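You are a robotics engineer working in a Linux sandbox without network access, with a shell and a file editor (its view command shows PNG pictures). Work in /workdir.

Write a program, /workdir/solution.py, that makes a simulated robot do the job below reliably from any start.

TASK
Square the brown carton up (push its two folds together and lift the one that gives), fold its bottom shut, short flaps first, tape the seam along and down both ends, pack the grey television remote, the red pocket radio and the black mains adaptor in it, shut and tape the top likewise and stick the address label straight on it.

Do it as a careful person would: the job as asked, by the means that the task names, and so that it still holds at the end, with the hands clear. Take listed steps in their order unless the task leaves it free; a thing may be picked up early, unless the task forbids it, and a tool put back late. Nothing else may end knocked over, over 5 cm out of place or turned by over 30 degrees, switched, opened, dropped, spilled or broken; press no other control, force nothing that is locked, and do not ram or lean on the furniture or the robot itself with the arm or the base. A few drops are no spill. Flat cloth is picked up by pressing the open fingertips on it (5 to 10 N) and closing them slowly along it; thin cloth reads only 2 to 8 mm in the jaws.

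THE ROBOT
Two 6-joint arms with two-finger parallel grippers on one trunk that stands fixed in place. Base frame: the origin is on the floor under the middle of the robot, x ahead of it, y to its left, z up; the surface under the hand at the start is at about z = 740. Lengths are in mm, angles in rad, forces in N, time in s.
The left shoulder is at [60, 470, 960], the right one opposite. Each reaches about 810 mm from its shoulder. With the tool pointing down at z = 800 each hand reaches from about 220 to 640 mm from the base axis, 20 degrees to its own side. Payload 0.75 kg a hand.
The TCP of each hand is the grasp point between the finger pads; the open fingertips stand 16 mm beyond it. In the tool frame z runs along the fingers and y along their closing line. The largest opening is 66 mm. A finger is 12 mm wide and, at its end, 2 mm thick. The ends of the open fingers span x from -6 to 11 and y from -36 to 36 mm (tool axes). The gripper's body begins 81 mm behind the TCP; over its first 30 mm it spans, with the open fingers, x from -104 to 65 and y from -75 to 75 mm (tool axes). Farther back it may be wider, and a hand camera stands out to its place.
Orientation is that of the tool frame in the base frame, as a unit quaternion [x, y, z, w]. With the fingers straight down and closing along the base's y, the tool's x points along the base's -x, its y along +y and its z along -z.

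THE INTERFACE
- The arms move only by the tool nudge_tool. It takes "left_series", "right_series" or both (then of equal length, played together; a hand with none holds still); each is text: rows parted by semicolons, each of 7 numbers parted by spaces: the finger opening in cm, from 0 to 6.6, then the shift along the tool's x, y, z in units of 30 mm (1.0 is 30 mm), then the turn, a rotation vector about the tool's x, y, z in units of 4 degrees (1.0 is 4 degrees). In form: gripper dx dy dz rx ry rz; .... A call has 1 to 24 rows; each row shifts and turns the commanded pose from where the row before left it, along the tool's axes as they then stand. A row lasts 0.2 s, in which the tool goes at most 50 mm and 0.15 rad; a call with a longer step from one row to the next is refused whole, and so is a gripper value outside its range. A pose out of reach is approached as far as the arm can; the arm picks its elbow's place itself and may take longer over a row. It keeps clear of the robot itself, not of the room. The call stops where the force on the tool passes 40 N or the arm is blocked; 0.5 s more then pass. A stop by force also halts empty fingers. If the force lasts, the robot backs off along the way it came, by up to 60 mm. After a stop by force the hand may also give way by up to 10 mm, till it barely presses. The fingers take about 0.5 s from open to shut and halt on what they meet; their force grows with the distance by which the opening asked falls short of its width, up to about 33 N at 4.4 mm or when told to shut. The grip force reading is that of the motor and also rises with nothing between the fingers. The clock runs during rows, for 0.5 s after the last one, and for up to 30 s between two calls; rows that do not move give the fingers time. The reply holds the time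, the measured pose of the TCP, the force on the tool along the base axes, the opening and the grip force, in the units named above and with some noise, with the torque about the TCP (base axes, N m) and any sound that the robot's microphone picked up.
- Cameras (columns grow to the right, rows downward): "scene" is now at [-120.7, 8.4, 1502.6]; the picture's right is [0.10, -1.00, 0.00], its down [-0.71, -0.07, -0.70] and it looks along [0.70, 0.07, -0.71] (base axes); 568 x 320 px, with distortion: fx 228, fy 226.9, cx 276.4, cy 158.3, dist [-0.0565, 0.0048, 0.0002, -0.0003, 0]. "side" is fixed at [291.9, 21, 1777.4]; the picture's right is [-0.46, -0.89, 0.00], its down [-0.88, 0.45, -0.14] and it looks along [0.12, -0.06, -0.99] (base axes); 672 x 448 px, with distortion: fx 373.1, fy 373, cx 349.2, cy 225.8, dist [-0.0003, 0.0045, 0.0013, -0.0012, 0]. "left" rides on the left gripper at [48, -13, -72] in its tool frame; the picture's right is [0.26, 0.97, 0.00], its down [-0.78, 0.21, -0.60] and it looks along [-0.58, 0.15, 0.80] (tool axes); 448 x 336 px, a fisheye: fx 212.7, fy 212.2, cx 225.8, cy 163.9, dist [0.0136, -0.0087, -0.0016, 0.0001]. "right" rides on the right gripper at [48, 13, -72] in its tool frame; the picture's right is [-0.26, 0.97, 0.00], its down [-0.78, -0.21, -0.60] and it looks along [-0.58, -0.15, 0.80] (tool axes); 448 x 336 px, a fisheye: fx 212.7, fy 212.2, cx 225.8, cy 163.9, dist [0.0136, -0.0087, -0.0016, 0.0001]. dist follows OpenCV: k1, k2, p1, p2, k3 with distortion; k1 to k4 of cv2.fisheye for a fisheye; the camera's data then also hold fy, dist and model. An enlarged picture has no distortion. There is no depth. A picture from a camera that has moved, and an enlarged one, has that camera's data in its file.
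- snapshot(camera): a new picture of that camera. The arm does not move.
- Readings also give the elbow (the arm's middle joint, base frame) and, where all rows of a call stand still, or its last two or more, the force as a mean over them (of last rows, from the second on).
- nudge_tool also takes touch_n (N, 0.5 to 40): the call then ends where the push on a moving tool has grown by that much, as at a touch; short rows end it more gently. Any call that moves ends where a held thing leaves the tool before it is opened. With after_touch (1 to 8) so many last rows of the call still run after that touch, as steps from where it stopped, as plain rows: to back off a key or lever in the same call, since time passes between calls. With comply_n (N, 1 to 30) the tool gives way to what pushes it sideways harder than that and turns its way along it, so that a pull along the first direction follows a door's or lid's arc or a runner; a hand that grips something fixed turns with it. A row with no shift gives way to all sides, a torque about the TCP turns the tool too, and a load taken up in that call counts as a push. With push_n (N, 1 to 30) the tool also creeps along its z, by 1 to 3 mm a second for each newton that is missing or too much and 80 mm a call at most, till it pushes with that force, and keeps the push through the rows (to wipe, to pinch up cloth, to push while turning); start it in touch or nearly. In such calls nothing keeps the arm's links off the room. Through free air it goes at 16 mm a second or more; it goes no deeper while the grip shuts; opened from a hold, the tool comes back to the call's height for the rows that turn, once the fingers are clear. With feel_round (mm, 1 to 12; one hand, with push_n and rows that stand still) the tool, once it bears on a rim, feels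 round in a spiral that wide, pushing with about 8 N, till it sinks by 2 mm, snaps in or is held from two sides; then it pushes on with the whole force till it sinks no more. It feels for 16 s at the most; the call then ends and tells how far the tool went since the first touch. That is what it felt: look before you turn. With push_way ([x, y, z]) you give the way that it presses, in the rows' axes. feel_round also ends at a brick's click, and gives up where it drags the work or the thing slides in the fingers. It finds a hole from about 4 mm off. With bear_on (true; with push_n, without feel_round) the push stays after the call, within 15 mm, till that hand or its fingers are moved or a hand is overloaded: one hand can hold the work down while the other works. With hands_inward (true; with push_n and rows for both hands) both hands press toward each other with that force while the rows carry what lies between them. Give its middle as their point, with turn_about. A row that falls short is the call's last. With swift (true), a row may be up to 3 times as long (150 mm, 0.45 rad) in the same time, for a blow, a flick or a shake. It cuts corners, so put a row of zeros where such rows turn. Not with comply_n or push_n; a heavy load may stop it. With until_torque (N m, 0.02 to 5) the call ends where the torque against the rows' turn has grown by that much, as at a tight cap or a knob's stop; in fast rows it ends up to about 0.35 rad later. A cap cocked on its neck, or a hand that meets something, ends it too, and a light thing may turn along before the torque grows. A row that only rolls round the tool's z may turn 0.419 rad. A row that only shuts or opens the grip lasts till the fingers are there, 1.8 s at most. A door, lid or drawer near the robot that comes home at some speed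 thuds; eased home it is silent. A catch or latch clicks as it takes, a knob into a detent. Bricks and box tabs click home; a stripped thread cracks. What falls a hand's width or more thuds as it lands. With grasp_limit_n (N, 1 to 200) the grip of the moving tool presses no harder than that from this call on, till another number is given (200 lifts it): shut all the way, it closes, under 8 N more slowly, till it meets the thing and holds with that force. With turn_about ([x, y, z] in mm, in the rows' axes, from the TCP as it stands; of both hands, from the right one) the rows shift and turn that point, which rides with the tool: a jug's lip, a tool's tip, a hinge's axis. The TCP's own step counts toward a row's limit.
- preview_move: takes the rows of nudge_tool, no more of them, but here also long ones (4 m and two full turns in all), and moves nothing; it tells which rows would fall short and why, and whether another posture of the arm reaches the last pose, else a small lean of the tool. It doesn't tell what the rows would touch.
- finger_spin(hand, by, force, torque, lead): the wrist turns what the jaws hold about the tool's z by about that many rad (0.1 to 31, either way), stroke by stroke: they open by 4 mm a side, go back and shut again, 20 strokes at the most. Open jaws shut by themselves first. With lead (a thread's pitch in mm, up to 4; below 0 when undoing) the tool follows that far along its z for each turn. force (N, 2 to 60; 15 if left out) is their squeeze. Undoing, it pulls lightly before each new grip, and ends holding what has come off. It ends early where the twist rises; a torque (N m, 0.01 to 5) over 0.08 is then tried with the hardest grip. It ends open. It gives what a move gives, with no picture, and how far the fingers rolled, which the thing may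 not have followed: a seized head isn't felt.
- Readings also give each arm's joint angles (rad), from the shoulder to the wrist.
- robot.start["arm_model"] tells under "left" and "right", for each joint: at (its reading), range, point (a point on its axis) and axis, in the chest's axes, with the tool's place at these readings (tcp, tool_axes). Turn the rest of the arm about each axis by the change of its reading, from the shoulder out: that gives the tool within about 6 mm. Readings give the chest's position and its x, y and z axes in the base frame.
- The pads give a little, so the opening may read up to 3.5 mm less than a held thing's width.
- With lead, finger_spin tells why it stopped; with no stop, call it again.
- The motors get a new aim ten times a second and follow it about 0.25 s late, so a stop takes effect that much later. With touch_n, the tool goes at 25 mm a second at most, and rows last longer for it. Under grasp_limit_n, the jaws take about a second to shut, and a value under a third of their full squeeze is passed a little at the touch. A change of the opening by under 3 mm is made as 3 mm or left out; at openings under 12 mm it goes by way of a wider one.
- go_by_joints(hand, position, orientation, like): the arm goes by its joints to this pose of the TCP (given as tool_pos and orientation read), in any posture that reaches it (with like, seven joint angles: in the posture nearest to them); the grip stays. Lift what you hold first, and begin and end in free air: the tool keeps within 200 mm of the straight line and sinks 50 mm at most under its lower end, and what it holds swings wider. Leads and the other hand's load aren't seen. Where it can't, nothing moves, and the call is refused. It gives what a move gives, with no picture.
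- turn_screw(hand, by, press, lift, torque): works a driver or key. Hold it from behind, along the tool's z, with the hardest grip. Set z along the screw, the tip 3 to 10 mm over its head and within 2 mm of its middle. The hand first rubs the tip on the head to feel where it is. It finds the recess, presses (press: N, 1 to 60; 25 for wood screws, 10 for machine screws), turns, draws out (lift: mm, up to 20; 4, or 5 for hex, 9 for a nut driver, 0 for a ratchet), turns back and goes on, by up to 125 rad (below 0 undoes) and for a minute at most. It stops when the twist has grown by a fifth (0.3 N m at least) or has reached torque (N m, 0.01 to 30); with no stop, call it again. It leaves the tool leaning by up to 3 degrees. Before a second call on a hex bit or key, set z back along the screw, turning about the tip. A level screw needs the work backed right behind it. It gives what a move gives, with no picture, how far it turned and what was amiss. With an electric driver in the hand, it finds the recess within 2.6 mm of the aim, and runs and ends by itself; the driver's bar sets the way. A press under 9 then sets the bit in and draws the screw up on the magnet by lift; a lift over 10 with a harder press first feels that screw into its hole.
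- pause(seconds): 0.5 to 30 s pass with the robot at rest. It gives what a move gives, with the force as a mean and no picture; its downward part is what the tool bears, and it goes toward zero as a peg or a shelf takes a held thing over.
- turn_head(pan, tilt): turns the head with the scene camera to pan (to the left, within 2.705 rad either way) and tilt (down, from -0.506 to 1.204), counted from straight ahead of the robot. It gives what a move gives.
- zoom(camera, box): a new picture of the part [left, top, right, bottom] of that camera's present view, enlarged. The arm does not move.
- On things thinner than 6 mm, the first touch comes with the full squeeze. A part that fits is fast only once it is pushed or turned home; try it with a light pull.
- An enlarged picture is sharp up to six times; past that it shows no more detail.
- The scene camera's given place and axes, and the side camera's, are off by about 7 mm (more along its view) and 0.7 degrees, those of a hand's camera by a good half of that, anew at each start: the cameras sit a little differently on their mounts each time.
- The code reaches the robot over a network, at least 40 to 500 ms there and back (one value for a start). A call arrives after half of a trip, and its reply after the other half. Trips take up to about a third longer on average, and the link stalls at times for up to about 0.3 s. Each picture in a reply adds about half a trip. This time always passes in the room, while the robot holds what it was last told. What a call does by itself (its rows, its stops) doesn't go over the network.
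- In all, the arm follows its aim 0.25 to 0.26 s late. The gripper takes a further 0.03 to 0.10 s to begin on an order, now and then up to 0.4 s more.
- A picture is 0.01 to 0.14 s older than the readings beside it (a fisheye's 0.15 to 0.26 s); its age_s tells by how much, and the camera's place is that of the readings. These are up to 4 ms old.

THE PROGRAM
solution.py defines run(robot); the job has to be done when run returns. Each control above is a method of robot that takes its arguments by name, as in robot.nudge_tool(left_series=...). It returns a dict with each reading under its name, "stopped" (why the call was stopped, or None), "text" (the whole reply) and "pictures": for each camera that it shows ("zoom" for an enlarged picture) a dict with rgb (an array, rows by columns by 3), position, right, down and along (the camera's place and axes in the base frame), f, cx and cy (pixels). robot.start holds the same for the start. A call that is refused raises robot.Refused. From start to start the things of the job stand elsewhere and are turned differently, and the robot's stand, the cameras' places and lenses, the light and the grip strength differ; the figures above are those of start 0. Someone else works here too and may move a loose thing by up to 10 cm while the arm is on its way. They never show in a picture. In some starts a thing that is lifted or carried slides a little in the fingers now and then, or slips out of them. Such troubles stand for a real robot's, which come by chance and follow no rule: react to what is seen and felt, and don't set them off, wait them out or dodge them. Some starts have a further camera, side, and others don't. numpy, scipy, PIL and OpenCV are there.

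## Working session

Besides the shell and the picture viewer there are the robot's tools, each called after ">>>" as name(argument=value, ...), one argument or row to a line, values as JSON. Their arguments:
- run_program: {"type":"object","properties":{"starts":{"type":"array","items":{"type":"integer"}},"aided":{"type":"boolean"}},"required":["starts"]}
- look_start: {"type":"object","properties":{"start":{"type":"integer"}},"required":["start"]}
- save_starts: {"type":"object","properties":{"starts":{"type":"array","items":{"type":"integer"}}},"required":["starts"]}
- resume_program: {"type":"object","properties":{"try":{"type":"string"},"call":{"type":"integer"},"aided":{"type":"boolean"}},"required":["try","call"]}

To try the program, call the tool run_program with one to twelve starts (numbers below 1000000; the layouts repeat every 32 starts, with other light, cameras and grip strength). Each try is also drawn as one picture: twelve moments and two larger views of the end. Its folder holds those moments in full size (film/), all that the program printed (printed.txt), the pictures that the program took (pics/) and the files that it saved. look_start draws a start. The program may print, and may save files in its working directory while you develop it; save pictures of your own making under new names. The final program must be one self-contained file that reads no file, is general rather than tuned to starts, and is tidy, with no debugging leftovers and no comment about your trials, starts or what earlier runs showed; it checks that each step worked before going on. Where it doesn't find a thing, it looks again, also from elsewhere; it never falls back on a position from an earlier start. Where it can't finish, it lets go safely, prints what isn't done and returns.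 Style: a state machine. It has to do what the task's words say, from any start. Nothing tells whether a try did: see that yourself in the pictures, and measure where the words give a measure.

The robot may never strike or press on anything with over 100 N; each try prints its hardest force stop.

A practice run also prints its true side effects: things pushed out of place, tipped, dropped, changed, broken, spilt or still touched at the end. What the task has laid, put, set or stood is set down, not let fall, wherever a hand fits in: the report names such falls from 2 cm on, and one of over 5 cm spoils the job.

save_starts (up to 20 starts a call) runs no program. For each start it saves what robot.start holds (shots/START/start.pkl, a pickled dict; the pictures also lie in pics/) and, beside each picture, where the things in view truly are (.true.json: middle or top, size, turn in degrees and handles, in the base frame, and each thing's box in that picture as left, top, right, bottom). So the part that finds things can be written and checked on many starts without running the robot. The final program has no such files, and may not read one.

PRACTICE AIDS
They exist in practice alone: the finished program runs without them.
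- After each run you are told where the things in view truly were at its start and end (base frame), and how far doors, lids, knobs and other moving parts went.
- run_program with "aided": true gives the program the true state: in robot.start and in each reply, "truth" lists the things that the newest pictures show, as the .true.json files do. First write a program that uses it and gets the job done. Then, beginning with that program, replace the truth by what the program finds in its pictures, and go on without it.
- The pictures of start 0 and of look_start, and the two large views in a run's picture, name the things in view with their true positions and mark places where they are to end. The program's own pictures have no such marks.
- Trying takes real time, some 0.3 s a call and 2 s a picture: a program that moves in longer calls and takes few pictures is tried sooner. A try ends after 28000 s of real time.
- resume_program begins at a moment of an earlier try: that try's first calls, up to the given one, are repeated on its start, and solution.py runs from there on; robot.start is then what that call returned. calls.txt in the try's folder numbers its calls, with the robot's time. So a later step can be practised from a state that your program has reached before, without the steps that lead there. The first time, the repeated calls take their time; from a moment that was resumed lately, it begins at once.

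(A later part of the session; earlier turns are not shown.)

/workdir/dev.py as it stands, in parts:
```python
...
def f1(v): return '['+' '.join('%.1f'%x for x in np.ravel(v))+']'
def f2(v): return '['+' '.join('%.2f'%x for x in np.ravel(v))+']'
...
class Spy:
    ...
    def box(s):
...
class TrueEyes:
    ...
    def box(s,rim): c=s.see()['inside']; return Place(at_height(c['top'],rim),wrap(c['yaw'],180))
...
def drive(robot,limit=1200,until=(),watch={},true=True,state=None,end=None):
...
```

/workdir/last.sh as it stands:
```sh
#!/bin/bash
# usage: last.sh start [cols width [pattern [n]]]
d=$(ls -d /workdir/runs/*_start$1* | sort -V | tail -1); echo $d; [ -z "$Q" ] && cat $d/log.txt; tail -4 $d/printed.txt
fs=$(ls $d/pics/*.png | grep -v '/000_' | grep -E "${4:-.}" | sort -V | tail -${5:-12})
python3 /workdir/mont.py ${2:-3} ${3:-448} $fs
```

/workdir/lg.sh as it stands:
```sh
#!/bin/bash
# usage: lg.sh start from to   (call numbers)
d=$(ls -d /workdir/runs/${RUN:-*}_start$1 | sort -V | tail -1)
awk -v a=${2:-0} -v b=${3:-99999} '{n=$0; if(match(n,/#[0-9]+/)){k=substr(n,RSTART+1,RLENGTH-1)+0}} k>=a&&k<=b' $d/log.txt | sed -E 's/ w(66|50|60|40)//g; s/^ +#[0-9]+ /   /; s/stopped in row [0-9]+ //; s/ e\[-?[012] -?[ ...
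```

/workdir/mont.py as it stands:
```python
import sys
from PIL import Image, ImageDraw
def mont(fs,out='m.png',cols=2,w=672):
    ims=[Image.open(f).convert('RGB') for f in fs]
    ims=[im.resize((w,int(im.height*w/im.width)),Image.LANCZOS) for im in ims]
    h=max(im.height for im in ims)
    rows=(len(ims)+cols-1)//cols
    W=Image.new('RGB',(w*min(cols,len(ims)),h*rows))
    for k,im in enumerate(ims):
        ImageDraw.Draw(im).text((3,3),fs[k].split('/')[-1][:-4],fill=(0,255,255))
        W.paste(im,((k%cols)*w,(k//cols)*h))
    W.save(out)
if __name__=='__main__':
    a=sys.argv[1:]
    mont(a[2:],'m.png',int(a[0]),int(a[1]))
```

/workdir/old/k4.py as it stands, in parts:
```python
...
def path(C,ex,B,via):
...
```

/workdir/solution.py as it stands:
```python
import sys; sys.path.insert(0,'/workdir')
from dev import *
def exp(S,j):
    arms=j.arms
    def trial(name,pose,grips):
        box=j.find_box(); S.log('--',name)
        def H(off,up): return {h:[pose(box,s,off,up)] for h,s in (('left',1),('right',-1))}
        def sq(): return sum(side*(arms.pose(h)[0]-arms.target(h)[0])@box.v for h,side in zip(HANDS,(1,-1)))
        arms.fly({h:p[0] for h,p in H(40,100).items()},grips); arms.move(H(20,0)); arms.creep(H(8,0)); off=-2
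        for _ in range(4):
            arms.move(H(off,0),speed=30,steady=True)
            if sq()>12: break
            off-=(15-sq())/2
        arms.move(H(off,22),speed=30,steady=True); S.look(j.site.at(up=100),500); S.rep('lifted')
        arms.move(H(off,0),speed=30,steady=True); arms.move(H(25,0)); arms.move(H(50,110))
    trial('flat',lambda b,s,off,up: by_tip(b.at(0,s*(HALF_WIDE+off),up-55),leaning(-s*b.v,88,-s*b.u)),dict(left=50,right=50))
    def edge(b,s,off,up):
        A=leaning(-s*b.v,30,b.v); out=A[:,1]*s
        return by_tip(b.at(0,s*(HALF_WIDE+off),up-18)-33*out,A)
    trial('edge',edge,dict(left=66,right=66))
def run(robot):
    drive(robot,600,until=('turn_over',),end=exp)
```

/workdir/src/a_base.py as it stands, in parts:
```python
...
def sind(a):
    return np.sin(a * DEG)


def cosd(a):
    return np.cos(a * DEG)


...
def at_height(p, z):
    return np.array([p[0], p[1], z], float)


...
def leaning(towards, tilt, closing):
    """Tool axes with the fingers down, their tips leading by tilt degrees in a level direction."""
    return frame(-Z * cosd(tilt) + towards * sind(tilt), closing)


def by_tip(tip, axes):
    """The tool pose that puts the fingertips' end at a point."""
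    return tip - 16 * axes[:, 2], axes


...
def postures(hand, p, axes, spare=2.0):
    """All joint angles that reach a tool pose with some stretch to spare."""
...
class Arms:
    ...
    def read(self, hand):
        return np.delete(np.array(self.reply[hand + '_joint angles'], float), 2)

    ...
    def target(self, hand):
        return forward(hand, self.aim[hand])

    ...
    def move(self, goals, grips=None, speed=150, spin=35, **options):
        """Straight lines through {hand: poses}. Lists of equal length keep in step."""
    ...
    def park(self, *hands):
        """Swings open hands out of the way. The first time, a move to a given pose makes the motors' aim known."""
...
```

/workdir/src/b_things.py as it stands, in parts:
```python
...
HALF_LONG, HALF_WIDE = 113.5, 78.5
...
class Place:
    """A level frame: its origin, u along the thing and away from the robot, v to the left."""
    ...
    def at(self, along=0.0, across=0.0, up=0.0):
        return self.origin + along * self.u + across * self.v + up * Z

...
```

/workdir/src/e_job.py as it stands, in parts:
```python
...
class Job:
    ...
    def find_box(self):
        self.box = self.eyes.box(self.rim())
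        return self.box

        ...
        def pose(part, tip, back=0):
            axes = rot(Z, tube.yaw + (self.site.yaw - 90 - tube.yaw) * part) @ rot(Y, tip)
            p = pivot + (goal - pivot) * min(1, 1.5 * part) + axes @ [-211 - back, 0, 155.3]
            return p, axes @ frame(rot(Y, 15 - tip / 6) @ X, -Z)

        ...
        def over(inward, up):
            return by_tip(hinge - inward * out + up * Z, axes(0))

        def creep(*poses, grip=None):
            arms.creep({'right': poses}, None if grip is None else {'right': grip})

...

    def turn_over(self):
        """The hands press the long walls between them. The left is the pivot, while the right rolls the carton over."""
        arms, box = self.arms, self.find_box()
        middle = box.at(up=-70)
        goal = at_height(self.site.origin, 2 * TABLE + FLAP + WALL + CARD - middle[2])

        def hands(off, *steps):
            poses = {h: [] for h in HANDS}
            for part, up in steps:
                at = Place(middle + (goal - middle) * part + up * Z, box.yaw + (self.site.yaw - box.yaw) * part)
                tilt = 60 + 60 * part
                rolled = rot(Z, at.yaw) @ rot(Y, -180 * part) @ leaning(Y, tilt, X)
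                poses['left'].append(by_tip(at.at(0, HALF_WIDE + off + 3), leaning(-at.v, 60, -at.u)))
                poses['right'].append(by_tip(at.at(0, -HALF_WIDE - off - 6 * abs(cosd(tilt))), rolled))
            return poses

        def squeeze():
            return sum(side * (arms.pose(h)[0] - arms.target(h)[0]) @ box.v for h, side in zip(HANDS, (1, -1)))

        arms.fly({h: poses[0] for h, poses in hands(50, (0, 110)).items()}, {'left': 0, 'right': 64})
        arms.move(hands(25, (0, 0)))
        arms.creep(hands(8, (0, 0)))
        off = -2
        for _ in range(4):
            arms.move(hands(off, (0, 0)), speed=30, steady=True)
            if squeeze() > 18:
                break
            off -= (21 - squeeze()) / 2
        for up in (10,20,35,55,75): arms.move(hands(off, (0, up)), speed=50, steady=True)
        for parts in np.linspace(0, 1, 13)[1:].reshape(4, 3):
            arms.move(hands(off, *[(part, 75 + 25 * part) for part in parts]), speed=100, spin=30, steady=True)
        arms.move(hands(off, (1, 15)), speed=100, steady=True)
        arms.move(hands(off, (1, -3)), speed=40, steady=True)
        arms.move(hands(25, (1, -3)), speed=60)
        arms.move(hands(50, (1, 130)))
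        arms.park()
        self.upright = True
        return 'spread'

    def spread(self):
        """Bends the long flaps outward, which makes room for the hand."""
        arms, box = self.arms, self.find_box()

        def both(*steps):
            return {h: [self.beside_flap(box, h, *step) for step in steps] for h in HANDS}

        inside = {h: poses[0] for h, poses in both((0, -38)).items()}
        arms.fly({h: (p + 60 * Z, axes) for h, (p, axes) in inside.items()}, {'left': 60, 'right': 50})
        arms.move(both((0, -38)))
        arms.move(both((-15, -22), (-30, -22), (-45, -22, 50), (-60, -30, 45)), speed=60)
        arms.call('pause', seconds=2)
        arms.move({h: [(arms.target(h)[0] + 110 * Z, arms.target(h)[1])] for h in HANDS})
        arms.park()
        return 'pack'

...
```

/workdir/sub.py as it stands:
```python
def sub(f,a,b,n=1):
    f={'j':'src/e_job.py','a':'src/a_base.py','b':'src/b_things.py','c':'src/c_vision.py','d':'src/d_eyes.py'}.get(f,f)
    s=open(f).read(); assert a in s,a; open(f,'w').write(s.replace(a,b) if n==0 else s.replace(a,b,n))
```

>>> resume_program(
  try="040_start13",
  call=133,
  aided=true,
)

```text
start 13: the program ran to its end; ended at 253 s after 3 calls; force stops 0; side effects: none; picture: runs/044_start13/film.png
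truly, at the start (base frame, mm): brown carton middle [383.0, -131.0, 742.0], turned -88.0 degrees; grey television remote middle [367.0, 111.0, 750.0], turned -88.0 degrees; brown carton inside top [343.0, -132.0, 818.0], turned -88.0 degrees; red pocket radio middle [323.0, 44.0, 754.0], turned 89.0 degrees; black mains adaptor middle [545.0, 80.0, 755.0], turned -90.0 degrees; address label middle [629.0, -100.0, 815.0], turned -90.0 degrees; brown carton back wall middle [388.0, -280.0, 751.0], turned to 178.0 degrees (shut 90.0, open 0.0); brown carton back bottom flap middle [304.0, -283.0, 751.0], turned to 0.0 degrees (shut 90.0, open 0.0); brown carton front bottom flap middle [299.0, -133.0, 742.0], turned to 0.0 degrees (shut 90.0, open 0.0); brown carton left wall middle [381.0, -96.0, 748.0], turned to 2.0 degrees (shut 90.0, open 0.0); brown carton back top flap middle [471.0, -278.0, 751.0], turned to 0.0 degrees (shut 90.0, open 0.0); brown carton right bottom flap middle [309.0, -318.0, 744.0], turned to -0.0 degrees (shut 90.0, open 0.0); brown carton left bottom flap middle [302.0, -98.0, 748.0], turned to 0.0 degrees (shut 90.0, open 0.0); brown carton front top flap middle [466.0, -128.0, 742.0], turned to 0.0 degrees (shut 90.0, open 0.0); brown carton left top flap middle [461.0, -93.0, 748.0], turned to 0.0 degrees (shut 90.0, open 0.0); label feeder middle [655.0, -100.0, 777.0], turned -90.0 degrees
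truly, at the end (base frame, mm): brown carton middle [370.0, -79.0, 861.0], turned 172.0 degrees; grey television remote middle [367.0, 111.0, 750.0], turned -88.0 degrees; brown carton inside top [360.0, -155.0, 901.0], turned 172.0 degrees; red pocket radio middle [321.0, 58.0, 754.0], turned 92.0 degrees; black mains adaptor middle [545.0, 80.0, 755.0], turned -90.0 degrees; address label middle [629.0, -100.0, 815.0], turned -90.0 degrees; brown carton back bottom flap middle [359.0, -194.0, 907.0], turned to 90.2 degrees (shut 90.0, open 0.0); brown carton back wall middle [354.0, -232.0, 861.0], turned to 88.2 degrees (shut 90.0, open 0.0); brown carton front bottom flap middle [365.0, -117.0, 907.0], turned to 90.3 degrees (shut 90.0, open 0.0); brown carton right bottom flap middle [289.0, -144.0, 903.0], turned to 90.0 degrees (shut 90.0, open 0.0); brown carton back top flap middle [354.0, -232.0, 778.0], turned to -0.5 degrees (shut 90.0, open 0.0); brown carton front top flap middle [370.0, -80.0, 778.0], turned to 1.6 degrees (shut 90.0, open 0.0); brown carton left wall middle [473.0, -171.0, 861.0], turned to 91.8 degrees (shut 90.0, open 0.0); brown carton right wall middle [251.0, -140.0, 861.0], turned to 91.8 degrees (shut 90.0, open 0.0); brown carton left top flap middle [473.0, -171.0, 782.0], turned to -0.0 degrees (shut 90.0, open 0.0); brown carton right top flap middle [251.0, -140.0, 782.0], turned to 0.1 degrees (shut 90.0, open 0.0)
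truly, parts that move: brown carton back wall turns from 90 (shut) to 0 (open) degrees: 178 at the start, 88.2 to 178 on the way, 88.2 at the end; brown carton back bottom flap turns from 90 (shut) to 0 (open) degrees: 0 at the start, 0 to 90.2 on the way, 90.2 at the end; brown carton front bottom flap turns from 90 (shut) to 0 (open) degrees: 0 at the start, 0 to 90.3 on the way, 90.3 at the end; brown carton left wall turns from 90 (shut) to 0 (open) degrees: 2 at the start, 2 to 91.8 on the way, 91.8 at the end; brown carton back top flap turns from 90 (shut) to 0 (open) degrees: 0 at the start, -0.5 to 0 on the way, -0.5 at the end; brown carton right bottom flap turns from 90 (shut) to 0 (open) degrees: -0 at the start, -0 to 90 on the way, 90 at the end; brown carton left bottom flap turns from 90 (shut) to 0 (open) degrees: 0 at the start, 0 to 90 on the way, 90 at the end; brown carton front top flap turns from 90 (shut) to 0 (open) degrees: 0 at the start, 0 to 1.6 on the way, 1.6 at the end
```

```bash
cd /workdir; ./lg.sh 13 133; Q=1 ./last.sh 13 2 600 zoom 2
```

```text
#136 ? |L[377 -39 953] F[-12 8 4] |R[344 -273 952] F[4 -1 6] || in[360 -155 901] y-8 sq92 ft2
Traceback (most recent call last):job.Trouble: the right wrist cannot follow to [ 344. -268.  853.]
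/workdir/runs/044_start13
```

View /workdir/m.png

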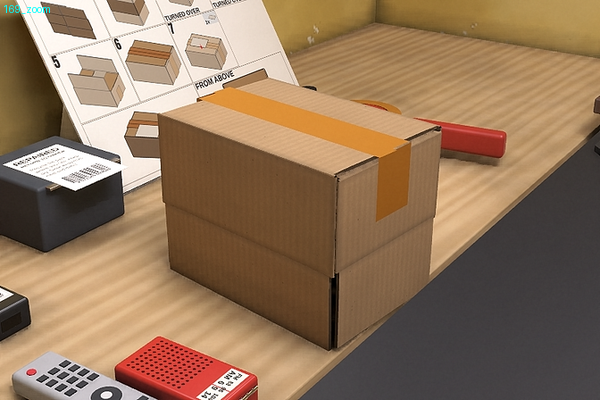

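```bash
cd /workdir; cat > t.py <<'E'
from dev import *
b=Place([360,-155,907.5],-8)
for h,s in (('left',1),('right',-1)):
  for c in (1,-1):
    for off,up in ((40,100),(20,0),(-5,0),(-5,22)):
        print(h,c,[f2(q) for q in postures(h,*by_tip(b.at(0,s*(HALF_WIDE+off),up-55),leaning(-s*b.v,88,c*b.u)))])
E
python3 t.py
```

```text
left 1 ['[0.70 0.66 1.64 1.94 1.14 -2.38]', '[0.70 0.66 1.64 -1.20 -1.14 0.77]']
left 1 ['[0.74 0.93 1.53 2.04 1.18 -2.54]', '[0.74 0.93 1.53 -1.10 -1.18 0.60]']
left 1 ['[0.78 0.96 1.45 2.06 1.13 -2.51]', '[0.78 0.96 1.45 -1.08 -1.13 0.63]']
left 1 ['[0.78 0.90 1.48 2.04 1.12 -2.48]', '[0.78 0.90 1.48 -1.10 -1.12 0.66]']
left -1 ['[0.70 0.66 1.64 1.94 1.14 0.77]', '[0.70 0.66 1.64 -1.20 -1.14 -2.38]']
left -1 ['[0.74 0.93 1.53 2.04 1.18 0.60]', '[0.74 0.93 1.53 -1.10 -1.18 -2.54]']
left -1 ['[0.78 0.96 1.45 2.06 1.13 0.63]', '[0.78 0.96 1.45 -1.08 -1.13 -2.51]']
left -1 ['[0.78 0.90 1.48 2.04 1.12 0.66]', '[0.78 0.90 1.48 -1.10 -1.12 -2.48]']
right 1 ['[-0.06 0.26 2.47 1.63 1.51 0.41]', '[-0.06 0.26 2.47 -1.51 -1.51 -2.73]']
right 1 ['[0.01 0.66 2.40 1.72 1.52 0.08]']
right 1 ['[0.11 0.67 2.38 1.82 1.51 0.09]', '[0.11 0.67 2.38 -1.33 -1.51 -3.05]']
right 1 ['[0.11 0.58 2.41 1.81 1.50 0.15]', '[0.11 0.58 2.41 -1.33 -1.50 -2.99]']
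right -1 ['[-0.06 0.26 2.47 1.63 1.51 -2.73]', '[-0.06 0.26 2.47 -1.51 -1.51 0.41]']
right -1 ['[0.01 0.66 2.40 -1.42 -1.52 0.08]']
right -1 ['[0.11 0.67 2.38 1.82 1.51 -3.05]', '[0.11 0.67 2.38 -1.33 -1.51 0.09]']
right -1 ['[0.11 0.58 2.41 1.81 1.50 -2.99]', '[0.11 0.58 2.41 -1.33 -1.50 0.15]']
```

```bash
cd /workdir; sed -i 's/leaning(-s\*b.v,88,-s\*b.u))/leaning(-s*b.v,80,-s*b.u))/' solution.py; python3 - <<'E'
from sub import sub
sub('solution.py',"leaning(-s*b.v,80,-s*b.u))","leaning(-s*b.v,88,-b.u))")
E
cat > t.py <<'E'
from dev import *
b=Place([360,-155,907.5],-8)
def edge(b,s,off,up):
    A=leaning(-s*b.v,30,b.v); out=A[:,1]*s
    return by_tip(b.at(0,s*(HALF_WIDE+off),up-18)-33*out,A)
for h,s in (('left',1),('right',-1)):
    for off,up in ((40,100),(20,0),(-5,0),(-5,22)):
        print(h,[f2(q) for q in postures(h,*edge(b,s,off,up))])
E
python3 t.py
```

```text
left ['[0.92 0.72 0.69 0.37 1.36 0.77]', '[0.92 0.72 0.69 -2.77 -1.36 -2.37]']
left ['[0.94 0.79 0.89 0.40 1.10 0.68]', '[0.94 0.79 0.89 -2.74 -1.10 -2.46]']
left ['[0.97 0.90 0.69 0.37 1.17 0.76]', '[0.97 0.90 0.69 -2.77 -1.17 -2.39]']
left ['[0.97 0.90 0.61 0.36 1.24 0.78]', '[0.97 0.90 0.61 -2.78 -1.24 -2.36]']
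right ['[0.41 -0.18 1.99 0.50 1.09 0.37]', '[0.41 -0.18 1.99 -2.64 -1.09 -2.77]']
right ['[0.47 -0.00 2.16 0.63 0.77 0.19]', '[0.47 -0.00 2.16 -2.51 -0.77 -2.95]']
right ['[0.53 0.04 2.11 0.61 0.75 0.26]', '[0.53 0.04 2.11 -2.53 -0.75 -2.88]']
right ['[0.53 0.00 2.07 0.57 0.81 0.32]', '[0.53 0.00 2.07 -2.57 -0.81 -2.82]']
```

>>> resume_program(
  try="040_start13",
  call=133,
  aided=true,
)

```text
start 13: the program ran to its end; ended at 282 s after 21 calls; force stops 3, the hardest at 40 N; side effects: parcel is still touched; parcel back is still touched; picture: runs/045_start13/film.png
truly, at the start (base frame, mm): brown carton middle [383.0, -131.0, 742.0], turned -88.0 degrees; grey television remote middle [367.0, 111.0, 750.0], turned -88.0 degrees; brown carton inside top [343.0, -132.0, 818.0], turned -88.0 degrees; red pocket radio middle [323.0, 44.0, 754.0], turned 89.0 degrees; black mains adaptor middle [545.0, 80.0, 755.0], turned -90.0 degrees; address label middle [629.0, -100.0, 815.0], turned -90.0 degrees; brown carton back wall middle [388.0, -280.0, 751.0], turned to 178.0 degrees (shut 90.0, open 0.0); brown carton back bottom flap middle [304.0, -283.0, 751.0], turned to 0.0 degrees (shut 90.0, open 0.0); brown carton front bottom flap middle [299.0, -133.0, 742.0], turned to 0.0 degrees (shut 90.0, open 0.0); brown carton left wall middle [381.0, -96.0, 748.0], turned to 2.0 degrees (shut 90.0, open 0.0); brown carton back top flap middle [471.0, -278.0, 751.0], turned to 0.0 degrees (shut 90.0, open 0.0); brown carton right bottom flap middle [309.0, -318.0, 744.0], turned to -0.0 degrees (shut 90.0, open 0.0); brown carton left bottom flap middle [302.0, -98.0, 748.0], turned to 0.0 degrees (shut 90.0, open 0.0); brown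 carton front top flap middle [466.0, -128.0, 742.0], turned to 0.0 degrees (shut 90.0, open 0.0); brown carton left top flap middle [461.0, -93.0, 748.0], turned to 0.0 degrees (shut 90.0, open 0.0); label feeder middle [655.0, -100.0, 777.0], turned -90.0 degrees
truly, at the end (base frame, mm): brown carton middle [397.0, -72.0, 871.0], turned 167.0 degrees; grey television remote middle [367.0, 121.0, 750.0], turned -88.0 degrees; brown carton inside top [380.0, -149.0, 906.0], turned 167.0 degrees; red pocket radio middle [309.0, 52.0, 754.0], turned 90.0 degrees; black mains adaptor middle [545.0, 80.0, 755.0], turned -90.0 degrees; address label middle [629.0, -100.0, 815.0], turned -90.0 degrees; brown carton back bottom flap middle [376.0, -188.0, 910.0], turned to 90.1 degrees (shut 90.0, open 0.0); brown carton front bottom flap middle [388.0, -112.0, 914.0], turned to 90.2 degrees (shut 90.0, open 0.0); brown carton back wall middle [368.0, -223.0, 862.0], turned to 88.3 degrees (shut 90.0, open 0.0); brown carton right bottom flap middle [310.0, -132.0, 909.0], turned to 89.9 degrees (shut 90.0, open 0.0); brown carton left wall middle [491.0, -172.0, 866.0], turned to 91.7 degrees (shut 90.0, open 0.0); brown carton right wall middle [273.0, -123.0, 867.0], turned to 91.7 degrees (shut 90.0, open 0.0); brown carton front top flap middle [397.0, -68.0, 787.0], turned to 1.3 degrees (shut 90.0, open 0.0); brown carton left top flap middle [492.0, -168.0, 786.0], turned to -0.0 degrees (shut 90.0, open 0.0); brown carton right top flap middle [274.0, -118.0, 787.0], turned to 0.1 degrees (shut 90.0, open 0.0); label feeder middle [655.0, -100.0, 777.0], turned -90.0 degrees
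truly, parts that move: brown carton back wall turns from 90 (shut) to 0 (open) degrees: 178 at the start, 88.2 to 178 on the way, 88.3 at the end; brown carton back bottom flap turns from 90 (shut) to 0 (open) degrees: 0 at the start, 0 to 90.2 on the way, 90.1 at the end; brown carton front bottom flap turns from 90 (shut) to 0 (open) degrees: 0 at the start, 0 to 90.3 on the way, 90.2 at the end; brown carton left wall turns from 90 (shut) to 0 (open) degrees: 2 at the start, 2 to 91.8 on the way, 91.7 at the end; brown carton back top flap turns from 90 (shut) to 0 (open) degrees: 0 at the start, -0.5 to 0 on the way, -0.5 at the end; brown carton right bottom flap turns from 90 (shut) to 0 (open) degrees: -0 at the start, -0 to 90 on the way, 89.9 at the end; brown carton left bottom flap turns from 90 (shut) to 0 (open) degrees: 0 at the start, 0 to 90 on the way, 89.9 at the end; brown carton front top flap turns from 90 (shut) to 0 (open) degrees: 0 at the start, 0 to 3.2 on the way, 1.3 at the end
```

```bash
cd /workdir; ./lg.sh 13 133; Q=1 ./last.sh 13 2 600 zoom 2
```

```text
#136 ? |L[376 -39 953] F[-9 6 4] |R[344 -274 952] F[3 -1 6] || in[360 -155 901] y-8 sq92 ft2
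#137 ? |L[373 -57 854] F[-10 9 8] |R[344 -252 853] e[-3 0 1] F[-8 -1 8]
#138 ? |L[372 -69 852] F[-10 11 8] |R[349 -240 851] F[-8 -2 8]
#139 ? |L[372 -78 852] F[-13 18 9] |R[352 -232 851] F[-9 -8 8] || in[362 -153 901] y-8 sq92
#140 ? |L[379 -78 851] e[9 8 -1] F[-13 28 11] |R[356 -232 851] e[5 -7 -2] F[-11 -20 6] || in[367 -153 901] y-9 sq92
#141 ? |L[380 -76 862] e[10 9 -12] F[14 3 -12] |R[355 -231 870] e[5 -6 -4] F[7 -17 -14] || in[369 -149 916] y-10 t87 sq92
#142 lifted |L[380 -76 862] e[10 9 -12] F[14 3 -12] |R[355 -231 870] e[5 -6 -4] F[7 -17 -14]
#143 ? |L[383 -76 851] e[13 10 -1] F[-12 29 12] |R[358 -230 851] e[7 -6 -1] F[-10 -20 9] || in[370 -151 901] y-10 sq92 ft3
#144 ? |L[373 -54 850] F[13 -11 -11] |R[345 -256 850] e[-1 2 -3] F[8 1 -8] || in[367 -151 901] y-9 sq92 ft2
#145 ? |L[378 -27 956] e[0 1 -7] F[12 -10 -8] |R[340 -283 962] F[9 1 -8]
-- edge
#148 ? |L[381 -61 1003] e[0 1 -3] F[-16 18 -9] |R[350 -239 1007] e[-3 1 1] F[-0 -1 -9]
#149 ? |L[377 -80 905] F[4 -4 6] |R[353 -218 906] e[-3 2 0] F[3 -0 6]
#150 ? |L[376 -94 905] F[-17 23 -3] |R[359 -209 905] F[-11 -7 -1]
#151 ? |L[374 -104 905] F[-18 26 -4] |R[362 -201 905] e[2 -3 -1] F[-11 -9 0] || in[368 -150 901] y-9 sq92 ft2
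   STOP (left hand): the force on the tool passed its limit at 40 N (the readings
#152 ? |L[379 -105 904] F[-8 12 -4] |R[366 -201 905] F[-1 -0 -0] || in[373 -150 901] y-9 sq92
   STOP (left hand): the force on the tool passed its limit at 40 N (the readings
#153 ? |L[387 -105 921] F[9 -10 3] |R[367 -200 905] F[-0 0 -1] || in[377 -151 909] y-12 t95 sq92
   STOP (left hand): the force on the tool passed its limit at 40 N (the readings
#154 ? |L[392 -104 914] F[20 -27 3] |R[368 -199 904] F[2 2 0] || in[380 -149 906] y-13 t94 sq92
Traceback (most recent call last):job.Trouble: the left hand does not reach [ 383. -108.  934.]
/workdir/runs/045_start13
```

View /workdir/m.png

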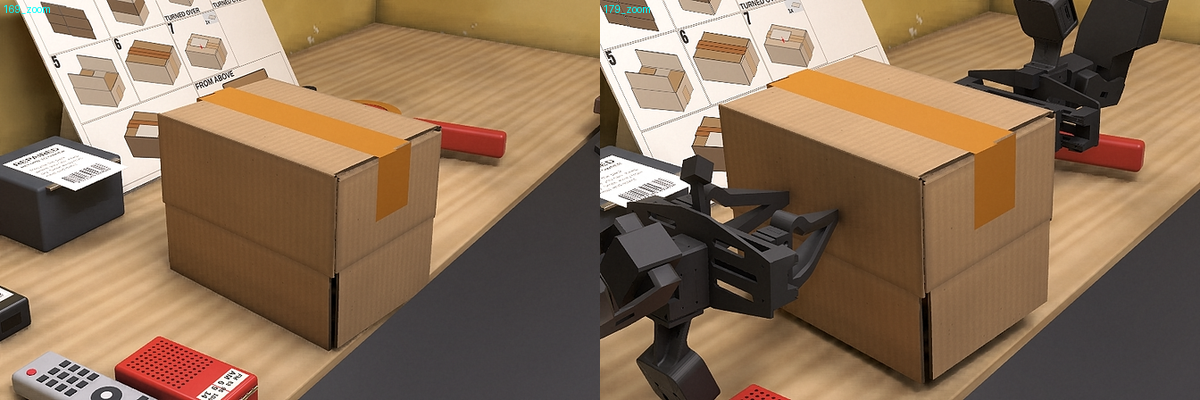

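```bash
cd /workdir; cat > t.py <<'E'
from dev import *
for x,y in ((325,-175),(375,-175),(425,-175),(350,-215),(425,-215)):
  for yaw in (-10,0):
    b=Place([x,y,907.5],yaw)
    for sg in (-1,):
        out=[]; q=None
        for part in np.linspace(0,1,7):
            tilt=80+30*part
            A=rot(Z,yaw)@rot(Y,sg*180*part)@leaning(Y,tilt,X)
            z=845-39*part+(80 if 0<part<1 else 0)
            P=postures('right',*by_tip(at_height(b.at(0,-HALF_WIDE),z),A))
            P=[p for p in P if p[4]>0]
            out.append(f2(P[0][3:]) if P else '-')
        print(x,y,yaw,sg,out[0],out[1],out[-2],out[-1], f1(A[:,0]))
    print('   L',[f2(q) for q in postures('left',*by_tip(b.at(0,HALF_WIDE,20),leaning(-b.v,70,b.u)))],f1(leaning(-b.v,70,b.u)[:,0]))
E
python3 t.py
```

```text
325 -175 -10 -1 [1.78 1.39 0.02] [1.81 1.45 -0.33] [1.57 1.33 -2.28] - [-0.1 -0.3 -0.9]
   L ['[0.86 0.65 1.48 1.61 0.81 -2.02]', '[0.86 0.65 1.48 -1.53 -0.81 1.12]'] [0.1 0.3 -0.9]
325 -175 0 -1 [1.56 1.40 0.17] [1.59 1.48 -0.21] [1.38 1.41 -2.18] [1.56 1.22 -2.97] [-0.0 -0.3 -0.9]
   L ['[0.94 0.56 1.66 1.89 0.62 -2.20]', '[0.94 0.56 1.66 -1.25 -0.62 0.94]'] [-0.0 0.3 -0.9]
375 -175 -10 -1 [1.74 1.36 0.17] [1.78 1.42 -0.21] [1.54 1.34 -2.17] [1.75 1.19 -2.97] [-0.1 -0.3 -0.9]
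   L ['[0.79 0.76 1.28 1.49 0.88 -1.90]', '[0.79 0.76 1.28 -1.65 -0.88 1.24]'] [0.1 0.3 -0.9]
375 -175 0 -1 [1.53 1.40 0.31] [1.58 1.48 -0.09] [1.36 1.43 -2.07] [1.50 1.23 -2.82] [-0.0 -0.3 -0.9]
   L ['[0.86 0.65 1.50 1.72 0.67 -2.05]', '[0.86 0.65 1.50 -1.42 -0.67 1.09]'] [-0.0 0.3 -0.9]
425 -175 -10 -1 [1.71 1.34 0.31] [1.76 1.40 -0.10] [1.51 1.34 -2.06] [1.68 1.17 -2.82] [-0.1 -0.3 -0.9]
   L ['[0.73 0.89 1.02 1.38 0.95 -1.75]', '[0.73 0.89 1.02 -1.76 -0.95 1.39]'] [0.1 0.3 -0.9]
425 -175 0 -1 [1.50 1.41 0.45] [1.57 1.48 0.02] [1.34 1.46 -1.96] [1.45 1.24 -2.68] [-0.0 -0.3 -0.9]
   L ['[0.78 0.75 1.30 1.57 0.73 -1.90]', '[0.78 0.75 1.30 -1.57 -0.73 1.24]'] [-0.0 0.3 -0.9]
350 -215 -10 -1 [1.60 1.39 0.10] [1.63 1.48 -0.26] [1.41 1.39 -2.23] [1.62 1.22 -3.04] [-0.1 -0.3 -0.9]
   L ['[0.88 0.80 1.20 1.49 0.80 -1.84]', '[0.88 0.80 1.20 -1.65 -0.80 1.31]'] [0.1 0.3 -0.9]
350 -215 0 -1 [1.41 1.43 0.25] [1.46 1.54 -0.15] [1.26 1.48 -2.13] [1.40 1.25 -2.89] [-0.0 -0.3 -0.9]
   L ['[0.95 0.69 1.41 1.73 0.59 -2.00]', '[0.95 0.69 1.41 -1.41 -0.59 1.14]'] [-0.0 0.3 -0.9]
425 -215 -10 -1 [1.59 1.38 0.32] [1.64 1.46 -0.09] [1.41 1.40 -2.06] [1.56 1.21 -2.81] [-0.1 -0.3 -0.9]
   L ['[0.78 1.03 0.76 1.29 0.94 -1.58]', '[0.78 1.03 0.76 -1.85 -0.94 1.56]'] [0.1 0.3 -0.9]
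425 -215 0 -1 [1.41 1.46 0.45] [1.48 1.54 0.02] [1.26 1.52 -1.97] [1.35 1.29 -2.68] [-0.0 -0.3 -0.9]
   L ['[0.84 0.85 1.10 1.48 0.69 -1.75]', '[0.84 0.85 1.10 -1.67 -0.69 1.39]'] [-0.0 0.3 -0.9]
```

```bash
cd /workdir; python3 - <<'E'
from sub import sub
sub('j','middle = box.at(up=-70)','middle = box.at(up=-63)')
sub('j','tilt = 60 + 60 * part','tilt = 81 + 29 * part')
sub('j',"by_tip(at.at(0, HALF_WIDE + off + 3), leaning(-at.v, 60, -at.u))","by_tip(at.at(0, HALF_WIDE + off + 2), leaning(-at.v, 70, at.u))")
sub('j','''            if squeeze() > 18:
                break
            off -= (21 - squeeze()) / 2
        for up in (10,20,35,55,75): arms.move(hands(off, (0, up)), speed=50, steady=True)
''','''            if squeeze() > 8:
                break
            off -= (10 - squeeze()) / 2
        arms.move(hands(off, (0, 20), (0, 65)), speed=80, steady=True)
''')
sub('j','(part, 75 + 25 * part)','(part, 65 + 35 * part)')
E
cat > solution.py <<'E'
import sys; sys.path.insert(0,'/workdir')
from dev import *
def run(robot):
    drive(robot,600,until=('spread',),watch={'turn_over':(600,'side')})
E
```

```text
(no output)
```

>>> resume_program(
  try="040_start13",
  call=133,
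  aided=true,
)

```text
start 13: the program ran to its end; ended at 281 s after 33 calls; force stops 0; side effects: none; picture: runs/046_start13/film.png
truly, at the start (base frame, mm): brown carton middle [383.0, -131.0, 742.0], turned -88.0 degrees; grey television remote middle [367.0, 111.0, 750.0], turned -88.0 degrees; brown carton inside top [343.0, -132.0, 818.0], turned -88.0 degrees; red pocket radio middle [323.0, 44.0, 754.0], turned 89.0 degrees; black mains adaptor middle [545.0, 80.0, 755.0], turned -90.0 degrees; address label middle [629.0, -100.0, 815.0], turned -90.0 degrees; brown carton back wall middle [388.0, -280.0, 751.0], turned to 178.0 degrees (shut 90.0, open 0.0); brown carton back bottom flap middle [304.0, -283.0, 751.0], turned to 0.0 degrees (shut 90.0, open 0.0); brown carton front bottom flap middle [299.0, -133.0, 742.0], turned to 0.0 degrees (shut 90.0, open 0.0); brown carton left wall middle [381.0, -96.0, 748.0], turned to 2.0 degrees (shut 90.0, open 0.0); brown carton back top flap middle [471.0, -278.0, 751.0], turned to 0.0 degrees (shut 90.0, open 0.0); brown carton right bottom flap middle [309.0, -318.0, 744.0], turned to -0.0 degrees (shut 90.0, open 0.0); brown carton left bottom flap middle [302.0, -98.0, 748.0], turned to 0.0 degrees (shut 90.0, open 0.0); brown carton front top flap middle [466.0, -128.0, 742.0], turned to 0.0 degrees (shut 90.0, open 0.0); brown carton left top flap middle [461.0, -93.0, 748.0], turned to 0.0 degrees (shut 90.0, open 0.0); label feeder middle [655.0, -100.0, 777.0], turned -90.0 degrees
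truly, at the end (base frame, mm): brown carton middle [397.0, -95.0, 787.0], turned -10.0 degrees; grey television remote middle [367.0, 111.0, 750.0], turned -88.0 degrees; brown carton inside top [383.0, -170.0, 748.0], turned -10.0 degrees; red pocket radio middle [321.0, 58.0, 754.0], turned 92.0 degrees; black mains adaptor middle [545.0, 80.0, 755.0], turned -90.0 degrees; address label middle [629.0, -100.0, 815.0], turned -90.0 degrees; red tape gun middle [457.0, -509.0, 769.0], turned 10.0 degrees; brown carton back top flap middle [364.0, -244.0, 871.0], turned to 1.3 degrees (shut 90.0, open 0.0); brown carton back wall middle [364.0, -245.0, 787.0], turned to 88.2 degrees (shut 90.0, open 0.0); brown carton right top flap middle [491.0, -190.0, 867.0], turned to 0.0 degrees (shut 90.0, open 0.0); brown carton left top flap middle [271.0, -149.0, 867.0], turned to 0.0 degrees (shut 90.0, open 0.0)
truly, parts that move: brown carton back wall turns from 90 (shut) to 0 (open) degrees: 178 at the start, 88.2 to 178 on the way, 88.2 at the end; brown carton back bottom flap turns from 90 (shut) to 0 (open) degrees: 0 at the start, 0 to 90.2 on the way, 90.1 at the end; brown carton front bottom flap turns from 90 (shut) to 0 (open) degrees: 0 at the start, 0 to 90.3 on the way, 90.2 at the end; brown carton left wall turns from 90 (shut) to 0 (open) degrees: 2 at the start, 2 to 91.8 on the way, 91.8 at the end; brown carton back top flap turns from 90 (shut) to 0 (open) degrees: 0 at the start, -0.5 to 2.3 on the way, 1.3 at the end; brown carton right bottom flap turns from 90 (shut) to 0 (open) degrees: -0 at the start, -0 to 90 on the way, 89.9 at the end; brown carton left bottom flap turns from 90 (shut) to 0 (open) degrees: 0 at the start, 0 to 90 on the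 way, 89.9 at the end; brown carton front top flap turns from 90 (shut) to 0 (open) degrees: 0 at the start, 0 to 2.8 on the way, 1.3 at the end
```

```bash
cd /workdir; ./lg.sh 13 139; Q=1 ./last.sh 13 4 360 zoom 12
```

```text
#140 turn_over:311 |L[372 -68 844] F[-10 13 7] w0 |R[348 -241 843] F[-8 -2 9]
#142 turn_over:314 |L[372 -77 842] e[1 0 -3] F[-11 16 7] w0 |R[350 -232 843] F[-10 -6 6] || in[361 -152 901] y-8 sq92 ft2
#144 turn_over:314 |L[378 -76 838] e[7 6 -6] F[-11 20 6] w0 |R[352 -231 843] e[2 -4 -2] F[-10 -13 7] || in[364 -150 901] y-9 sq92
#146 turn_over:318 |L[378 -76 896] e[7 6 -13] F[11 -1 -10] w0 |R[351 -229 909] F[8 -7 -10] || in[364 -142 953] y-8 t81 sq92
#148 turn_over:320 |L[385 -82 904] e[10 5 -5] F[-12 20 3] w0 |R[355 -235 907] e[2 -3 -1] F[-11 -6 7] || in[330 -147 943] y-8 t88 sq92
#150 turn_over:320 |L[387 -87 904] e[8 5 -4] F[-14 20 4] w0 |R[359 -239 907] e[3 -3 -1] F[-10 -6 5] || in[314 -153 902] y-87 sq92
#152 turn_over:320 |L[388 -92 902] e[5 5 -5] F[-14 18 4] w0 |R[362 -246 904] e[3 -4 -3] F[1 -5 -9] || in[334 -165 853] y-10 t86 sq92
#154 turn_over:320 |L[390 -100 905] F[-13 14 4] w0 |R[364 -248 907] F[12 -2 -7] || in[383 -172 748] y-9 sq92 bt2 ft3
#156 turn_over:321 |L[395 -95 819] e[7 7 -2] F[-13 16 7] w0 |R[362 -248 819] F[-9 -5 8] || in[383 -170 748] y-11 sq92
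#158 turn_over:322 |L[395 -96 799] e[7 7 -5] F[-13 18 8] w0 |R[363 -248 801] F[-9 -6 9]
#160 turn_over:323 |L[393 -70 797] e[-1 1 -6] F[13 -13 -11] w0 |R[356 -278 800] e[-1 1 -4] F[8 1 -8] || in[383 -170 748] y-10 sq92
#162 turn_over:324 |L[398 -48 930] e[1 -1 -6] F[14 -14 -7] w0 |R[351 -303 935] F[-1 1 -10]
#164 turn_over:325 |L[329 403 1054] F[13 -4 4] |R[328 -538 1055] F[-0 1 -9]
== spread call 166 t 280
/workdir/runs/046_start13
```

View /workdir/m.png

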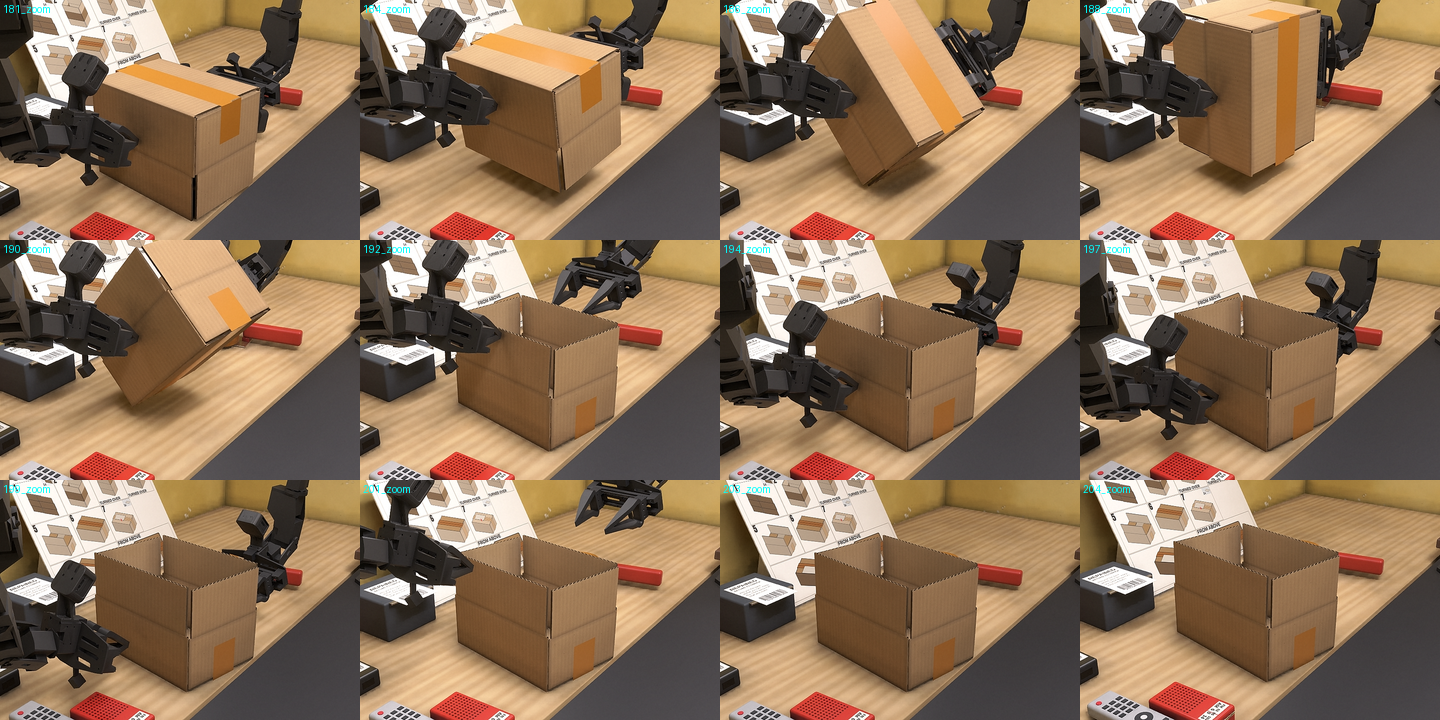

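```bash
cd /workdir; python3 - <<'E'
s=open('src/e_job.py').read()
a=s.index('    def turn_over(self):'); b=s.index('    def spread(self):')
s=s[:a]+'''    def turn_over(self):
        """The hands press the long walls between them. The left is the pivot, while the right rolls the carton over."""
        arms, box = self.arms, self.find_box()

        def hands(off, *steps):
            poses = {h: [] for h in HANDS}
            for roll, clear in steps:
                part, tilt = roll / 180, 86 + roll / 18
                height = HALF_LONG * sind(roll) + max(106 * cosd(roll), -65 * cosd(roll)) + clear
                axis = Place(at_height(box.origin + (self.site.origin - box.origin) * part, TABLE + height),
                             box.yaw + (self.site.yaw - box.yaw) * part)
                rolled = rot(Z, axis.yaw) @ rot(Y, -roll) @ leaning(Y, tilt, X)
                poses['left'].append(by_tip(axis.at(0, HALF_WIDE + off + 3, 4), leaning(-axis.v, 62, axis.u)))
                poses['right'].append(by_tip(axis.at(0, -HALF_WIDE - off), rolled))
            return poses

        def squeeze():
            return sum(side * (arms.pose(h)[0] - arms.target(h)[0]) @ box.v for h, side in zip(HANDS, (1, -1)))

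        arms.fly({h: poses[0] for h, poses in hands(50, (0, 110)).items()}, {'left': 0, 'right': 64})
        arms.move(hands(25, (0, 3)))
        arms.creep(hands(8, (0, 0)))
        off = -2
        for _ in range(4):
            arms.move(hands(off, (0, 0)), speed=30, steady=True)
            if squeeze() > 9:
                break
            off -= (11 - squeeze()) / 2
        arms.move(hands(off, (0, 25)), speed=80, steady=True)
        for rolls in np.arange(15, 181, 15).reshape(6, 2):
            arms.move(hands(off, *[(roll, 22) for roll in rolls]), speed=100, spin=30, steady=True)
        arms.move(hands(off, (180, -1)), speed=40, steady=True)
        arms.move(hands(22, (180, 4)), speed=60)
        arms.move(hands(45, (180, 130)))
        arms.park()
        self.upright = True
        return 'spread'

'''+s[b:]
open('src/e_job.py','w').write(s)
E
cat > solution.py <<'E'
import sys; sys.path.insert(0,'/workdir')
from dev import *
def run(robot):
    drive(robot,600,until=('pack',),watch={'turn_over':(600,'side'),'spread':(600,'side')})
E
```

```text
(no output)
```

>>> resume_program(
  try="040_start13",
  call=133,
  aided=true,
)

```text
start 13: the program ran to its end; ended at 254 s after 4 calls; force stops 0; side effects: none; picture: runs/047_start13/film.png
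truly, at the start (base frame, mm): brown carton middle [383.0, -131.0, 742.0], turned -88.0 degrees; grey television remote middle [367.0, 111.0, 750.0], turned -88.0 degrees; brown carton inside top [343.0, -132.0, 818.0], turned -88.0 degrees; red pocket radio middle [323.0, 44.0, 754.0], turned 89.0 degrees; black mains adaptor middle [545.0, 80.0, 755.0], turned -90.0 degrees; address label middle [629.0, -100.0, 815.0], turned -90.0 degrees; brown carton back wall middle [388.0, -280.0, 751.0], turned to 178.0 degrees (shut 90.0, open 0.0); brown carton back bottom flap middle [304.0, -283.0, 751.0], turned to 0.0 degrees (shut 90.0, open 0.0); brown carton front bottom flap middle [299.0, -133.0, 742.0], turned to 0.0 degrees (shut 90.0, open 0.0); brown carton left wall middle [381.0, -96.0, 748.0], turned to 2.0 degrees (shut 90.0, open 0.0); brown carton back top flap middle [471.0, -278.0, 751.0], turned to 0.0 degrees (shut 90.0, open 0.0); brown carton right bottom flap middle [309.0, -318.0, 744.0], turned to -0.0 degrees (shut 90.0, open 0.0); brown carton left bottom flap middle [302.0, -98.0, 748.0], turned to 0.0 degrees (shut 90.0, open 0.0); brown carton front top flap middle [466.0, -128.0, 742.0], turned to 0.0 degrees (shut 90.0, open 0.0); brown carton left top flap middle [461.0, -93.0, 748.0], turned to 0.0 degrees (shut 90.0, open 0.0); label feeder middle [655.0, -100.0, 777.0], turned -90.0 degrees
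truly, at the end (base frame, mm): brown carton middle [370.0, -79.0, 861.0], turned 172.0 degrees; grey television remote middle [367.0, 111.0, 750.0], turned -88.0 degrees; brown carton inside top [360.0, -155.0, 901.0], turned 172.0 degrees; red pocket radio middle [321.0, 58.0, 754.0], turned 92.0 degrees; black mains adaptor middle [545.0, 80.0, 755.0], turned -90.0 degrees; address label middle [629.0, -100.0, 815.0], turned -90.0 degrees; brown carton back bottom flap middle [359.0, -194.0, 907.0], turned to 90.2 degrees (shut 90.0, open 0.0); brown carton back wall middle [354.0, -232.0, 861.0], turned to 88.2 degrees (shut 90.0, open 0.0); brown carton front bottom flap middle [365.0, -117.0, 907.0], turned to 90.3 degrees (shut 90.0, open 0.0); brown carton right bottom flap middle [289.0, -144.0, 903.0], turned to 90.0 degrees (shut 90.0, open 0.0); brown carton back top flap middle [354.0, -232.0, 778.0], turned to -0.5 degrees (shut 90.0, open 0.0); brown carton front top flap middle [370.0, -80.0, 778.0], turned to 1.6 degrees (shut 90.0, open 0.0); brown carton right wall middle [251.0, -140.0, 861.0], turned to 91.8 degrees (shut 90.0, open 0.0); brown carton left wall middle [473.0, -171.0, 861.0], turned to 91.8 degrees (shut 90.0, open 0.0); brown carton right top flap middle [251.0, -140.0, 782.0], turned to 0.1 degrees (shut 90.0, open 0.0); brown carton left top flap middle [473.0, -171.0, 782.0], turned to -0.0 degrees (shut 90.0, open 0.0)
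truly, parts that move: brown carton back wall turns from 90 (shut) to 0 (open) degrees: 178 at the start, 88.2 to 178 on the way, 88.2 at the end; brown carton back bottom flap turns from 90 (shut) to 0 (open) degrees: 0 at the start, 0 to 90.2 on the way, 90.2 at the end; brown carton front bottom flap turns from 90 (shut) to 0 (open) degrees: 0 at the start, 0 to 90.3 on the way, 90.3 at the end; brown carton left wall turns from 90 (shut) to 0 (open) degrees: 2 at the start, 2 to 91.8 on the way, 91.8 at the end; brown carton back top flap turns from 90 (shut) to 0 (open) degrees: 0 at the start, -0.5 to 0 on the way, -0.5 at the end; brown carton right bottom flap turns from 90 (shut) to 0 (open) degrees: -0 at the start, -0 to 90 on the way, 90 at the end; brown carton left bottom flap turns from 90 (shut) to 0 (open) degrees: 0 at the start, 0 to 90 on the way, 90 at the end; brown carton front top flap turns from 90 (shut) to 0 (open) degrees: 0 at the start, 0 to 1.6 on the way, 1.6 at the end
```

```bash
cd /workdir; ./lg.sh 13 139; Q=1 ./last.sh 13 5 300 zoom 15
```

```text
/workdir/runs/047_start13
```

View /workdir/m.png

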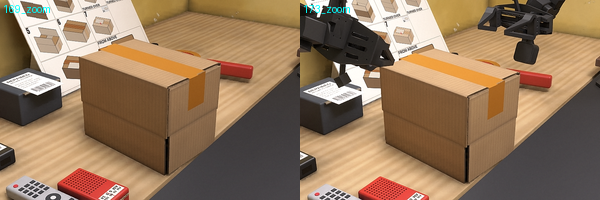

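```bash
cd /workdir; tail -1 runs/047_start13/log.txt; python3 - <<'E'
from sub import sub
sub('a','abs(q[3]) if near is None','abs(q[3]) - 0.8 * np.sign(q[4]) if near is None')
E
python3 dry.py 13 0 29 1 6 21
```

```text
Traceback (most recent call last):  File "/workdir/src/e_job.py", line 310, in turn_overjob.Trouble: the right wrist cannot follow to [ 343. -273.  850.]
13 325 ['tape0:241 the roller is not on the lid', 'return_gun0:281 the right hand does not reach [ 383. -498. 1114.]', 'turn_over0:321 the right wrist cannot follow to [ 363. -244.  806.]', 'tape1:241 the roller is not on the lid', 'return_gun1:281 the right hand does not reach [ 410. -477. 1093.]']
0 343 ['tape0:241 the roller is not on the lid', 'return_gun0:281 the right hand does not reach [ 367. -492. 1120.]', 'turn_over0:320 the right wrist cannot follow to [ 313. -244.  829.]', 'tape1:241 the roller is not on the lid']
29 324 ['tape0:241 the roller is not on the lid', 'return_gun0:281 the right hand does not reach [ 383. -498. 1114.]', 'turn_over0:321 the right wrist cannot follow to [ 363. -244.  806.]', 'tape1:241 the roller is not on the lid', 'return_gun1:281 the right hand does not reach [ 410. -477. 1093.]']
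1 305 ['square0:45 the left hand does not reach [481. -77. 816.]', 'tape0:241 the roller is not on the lid', 'return_gun0:281 the right hand does not reach [ 396. -498. 1114.]', 'tape1:241 the roller is not on the lid', 'return_gun1:281 the right hand does not reach [ 421. -482. 1091.]']
6 305 ['square0:45 the left hand does not reach [521. -93. 816.]', 'tape0:241 the roller is not on the lid', 'return_gun0:281 the right hand does not reach [ 403. -498. 1114.]', 'tape1:241 the roller is not on the lid', 'return_gun1:281 the right hand does not reach [ 421. -487. 1089.]']
21 295 ['square0:45 the left hand does not reach [ 411. -155.  816.]', 'tape0:241 the roller is not on the lid', 'return_gun0:281 the right hand does not reach [ 376. -498. 1114.]', 'turn_over0:320 the right wrist cannot follow to [ 345. -244.  829.]', 'tape1:241 the roller is not on the lid', 'return_gun1:281 the right hand does not reach [ 399. -477. 1093.]']
```

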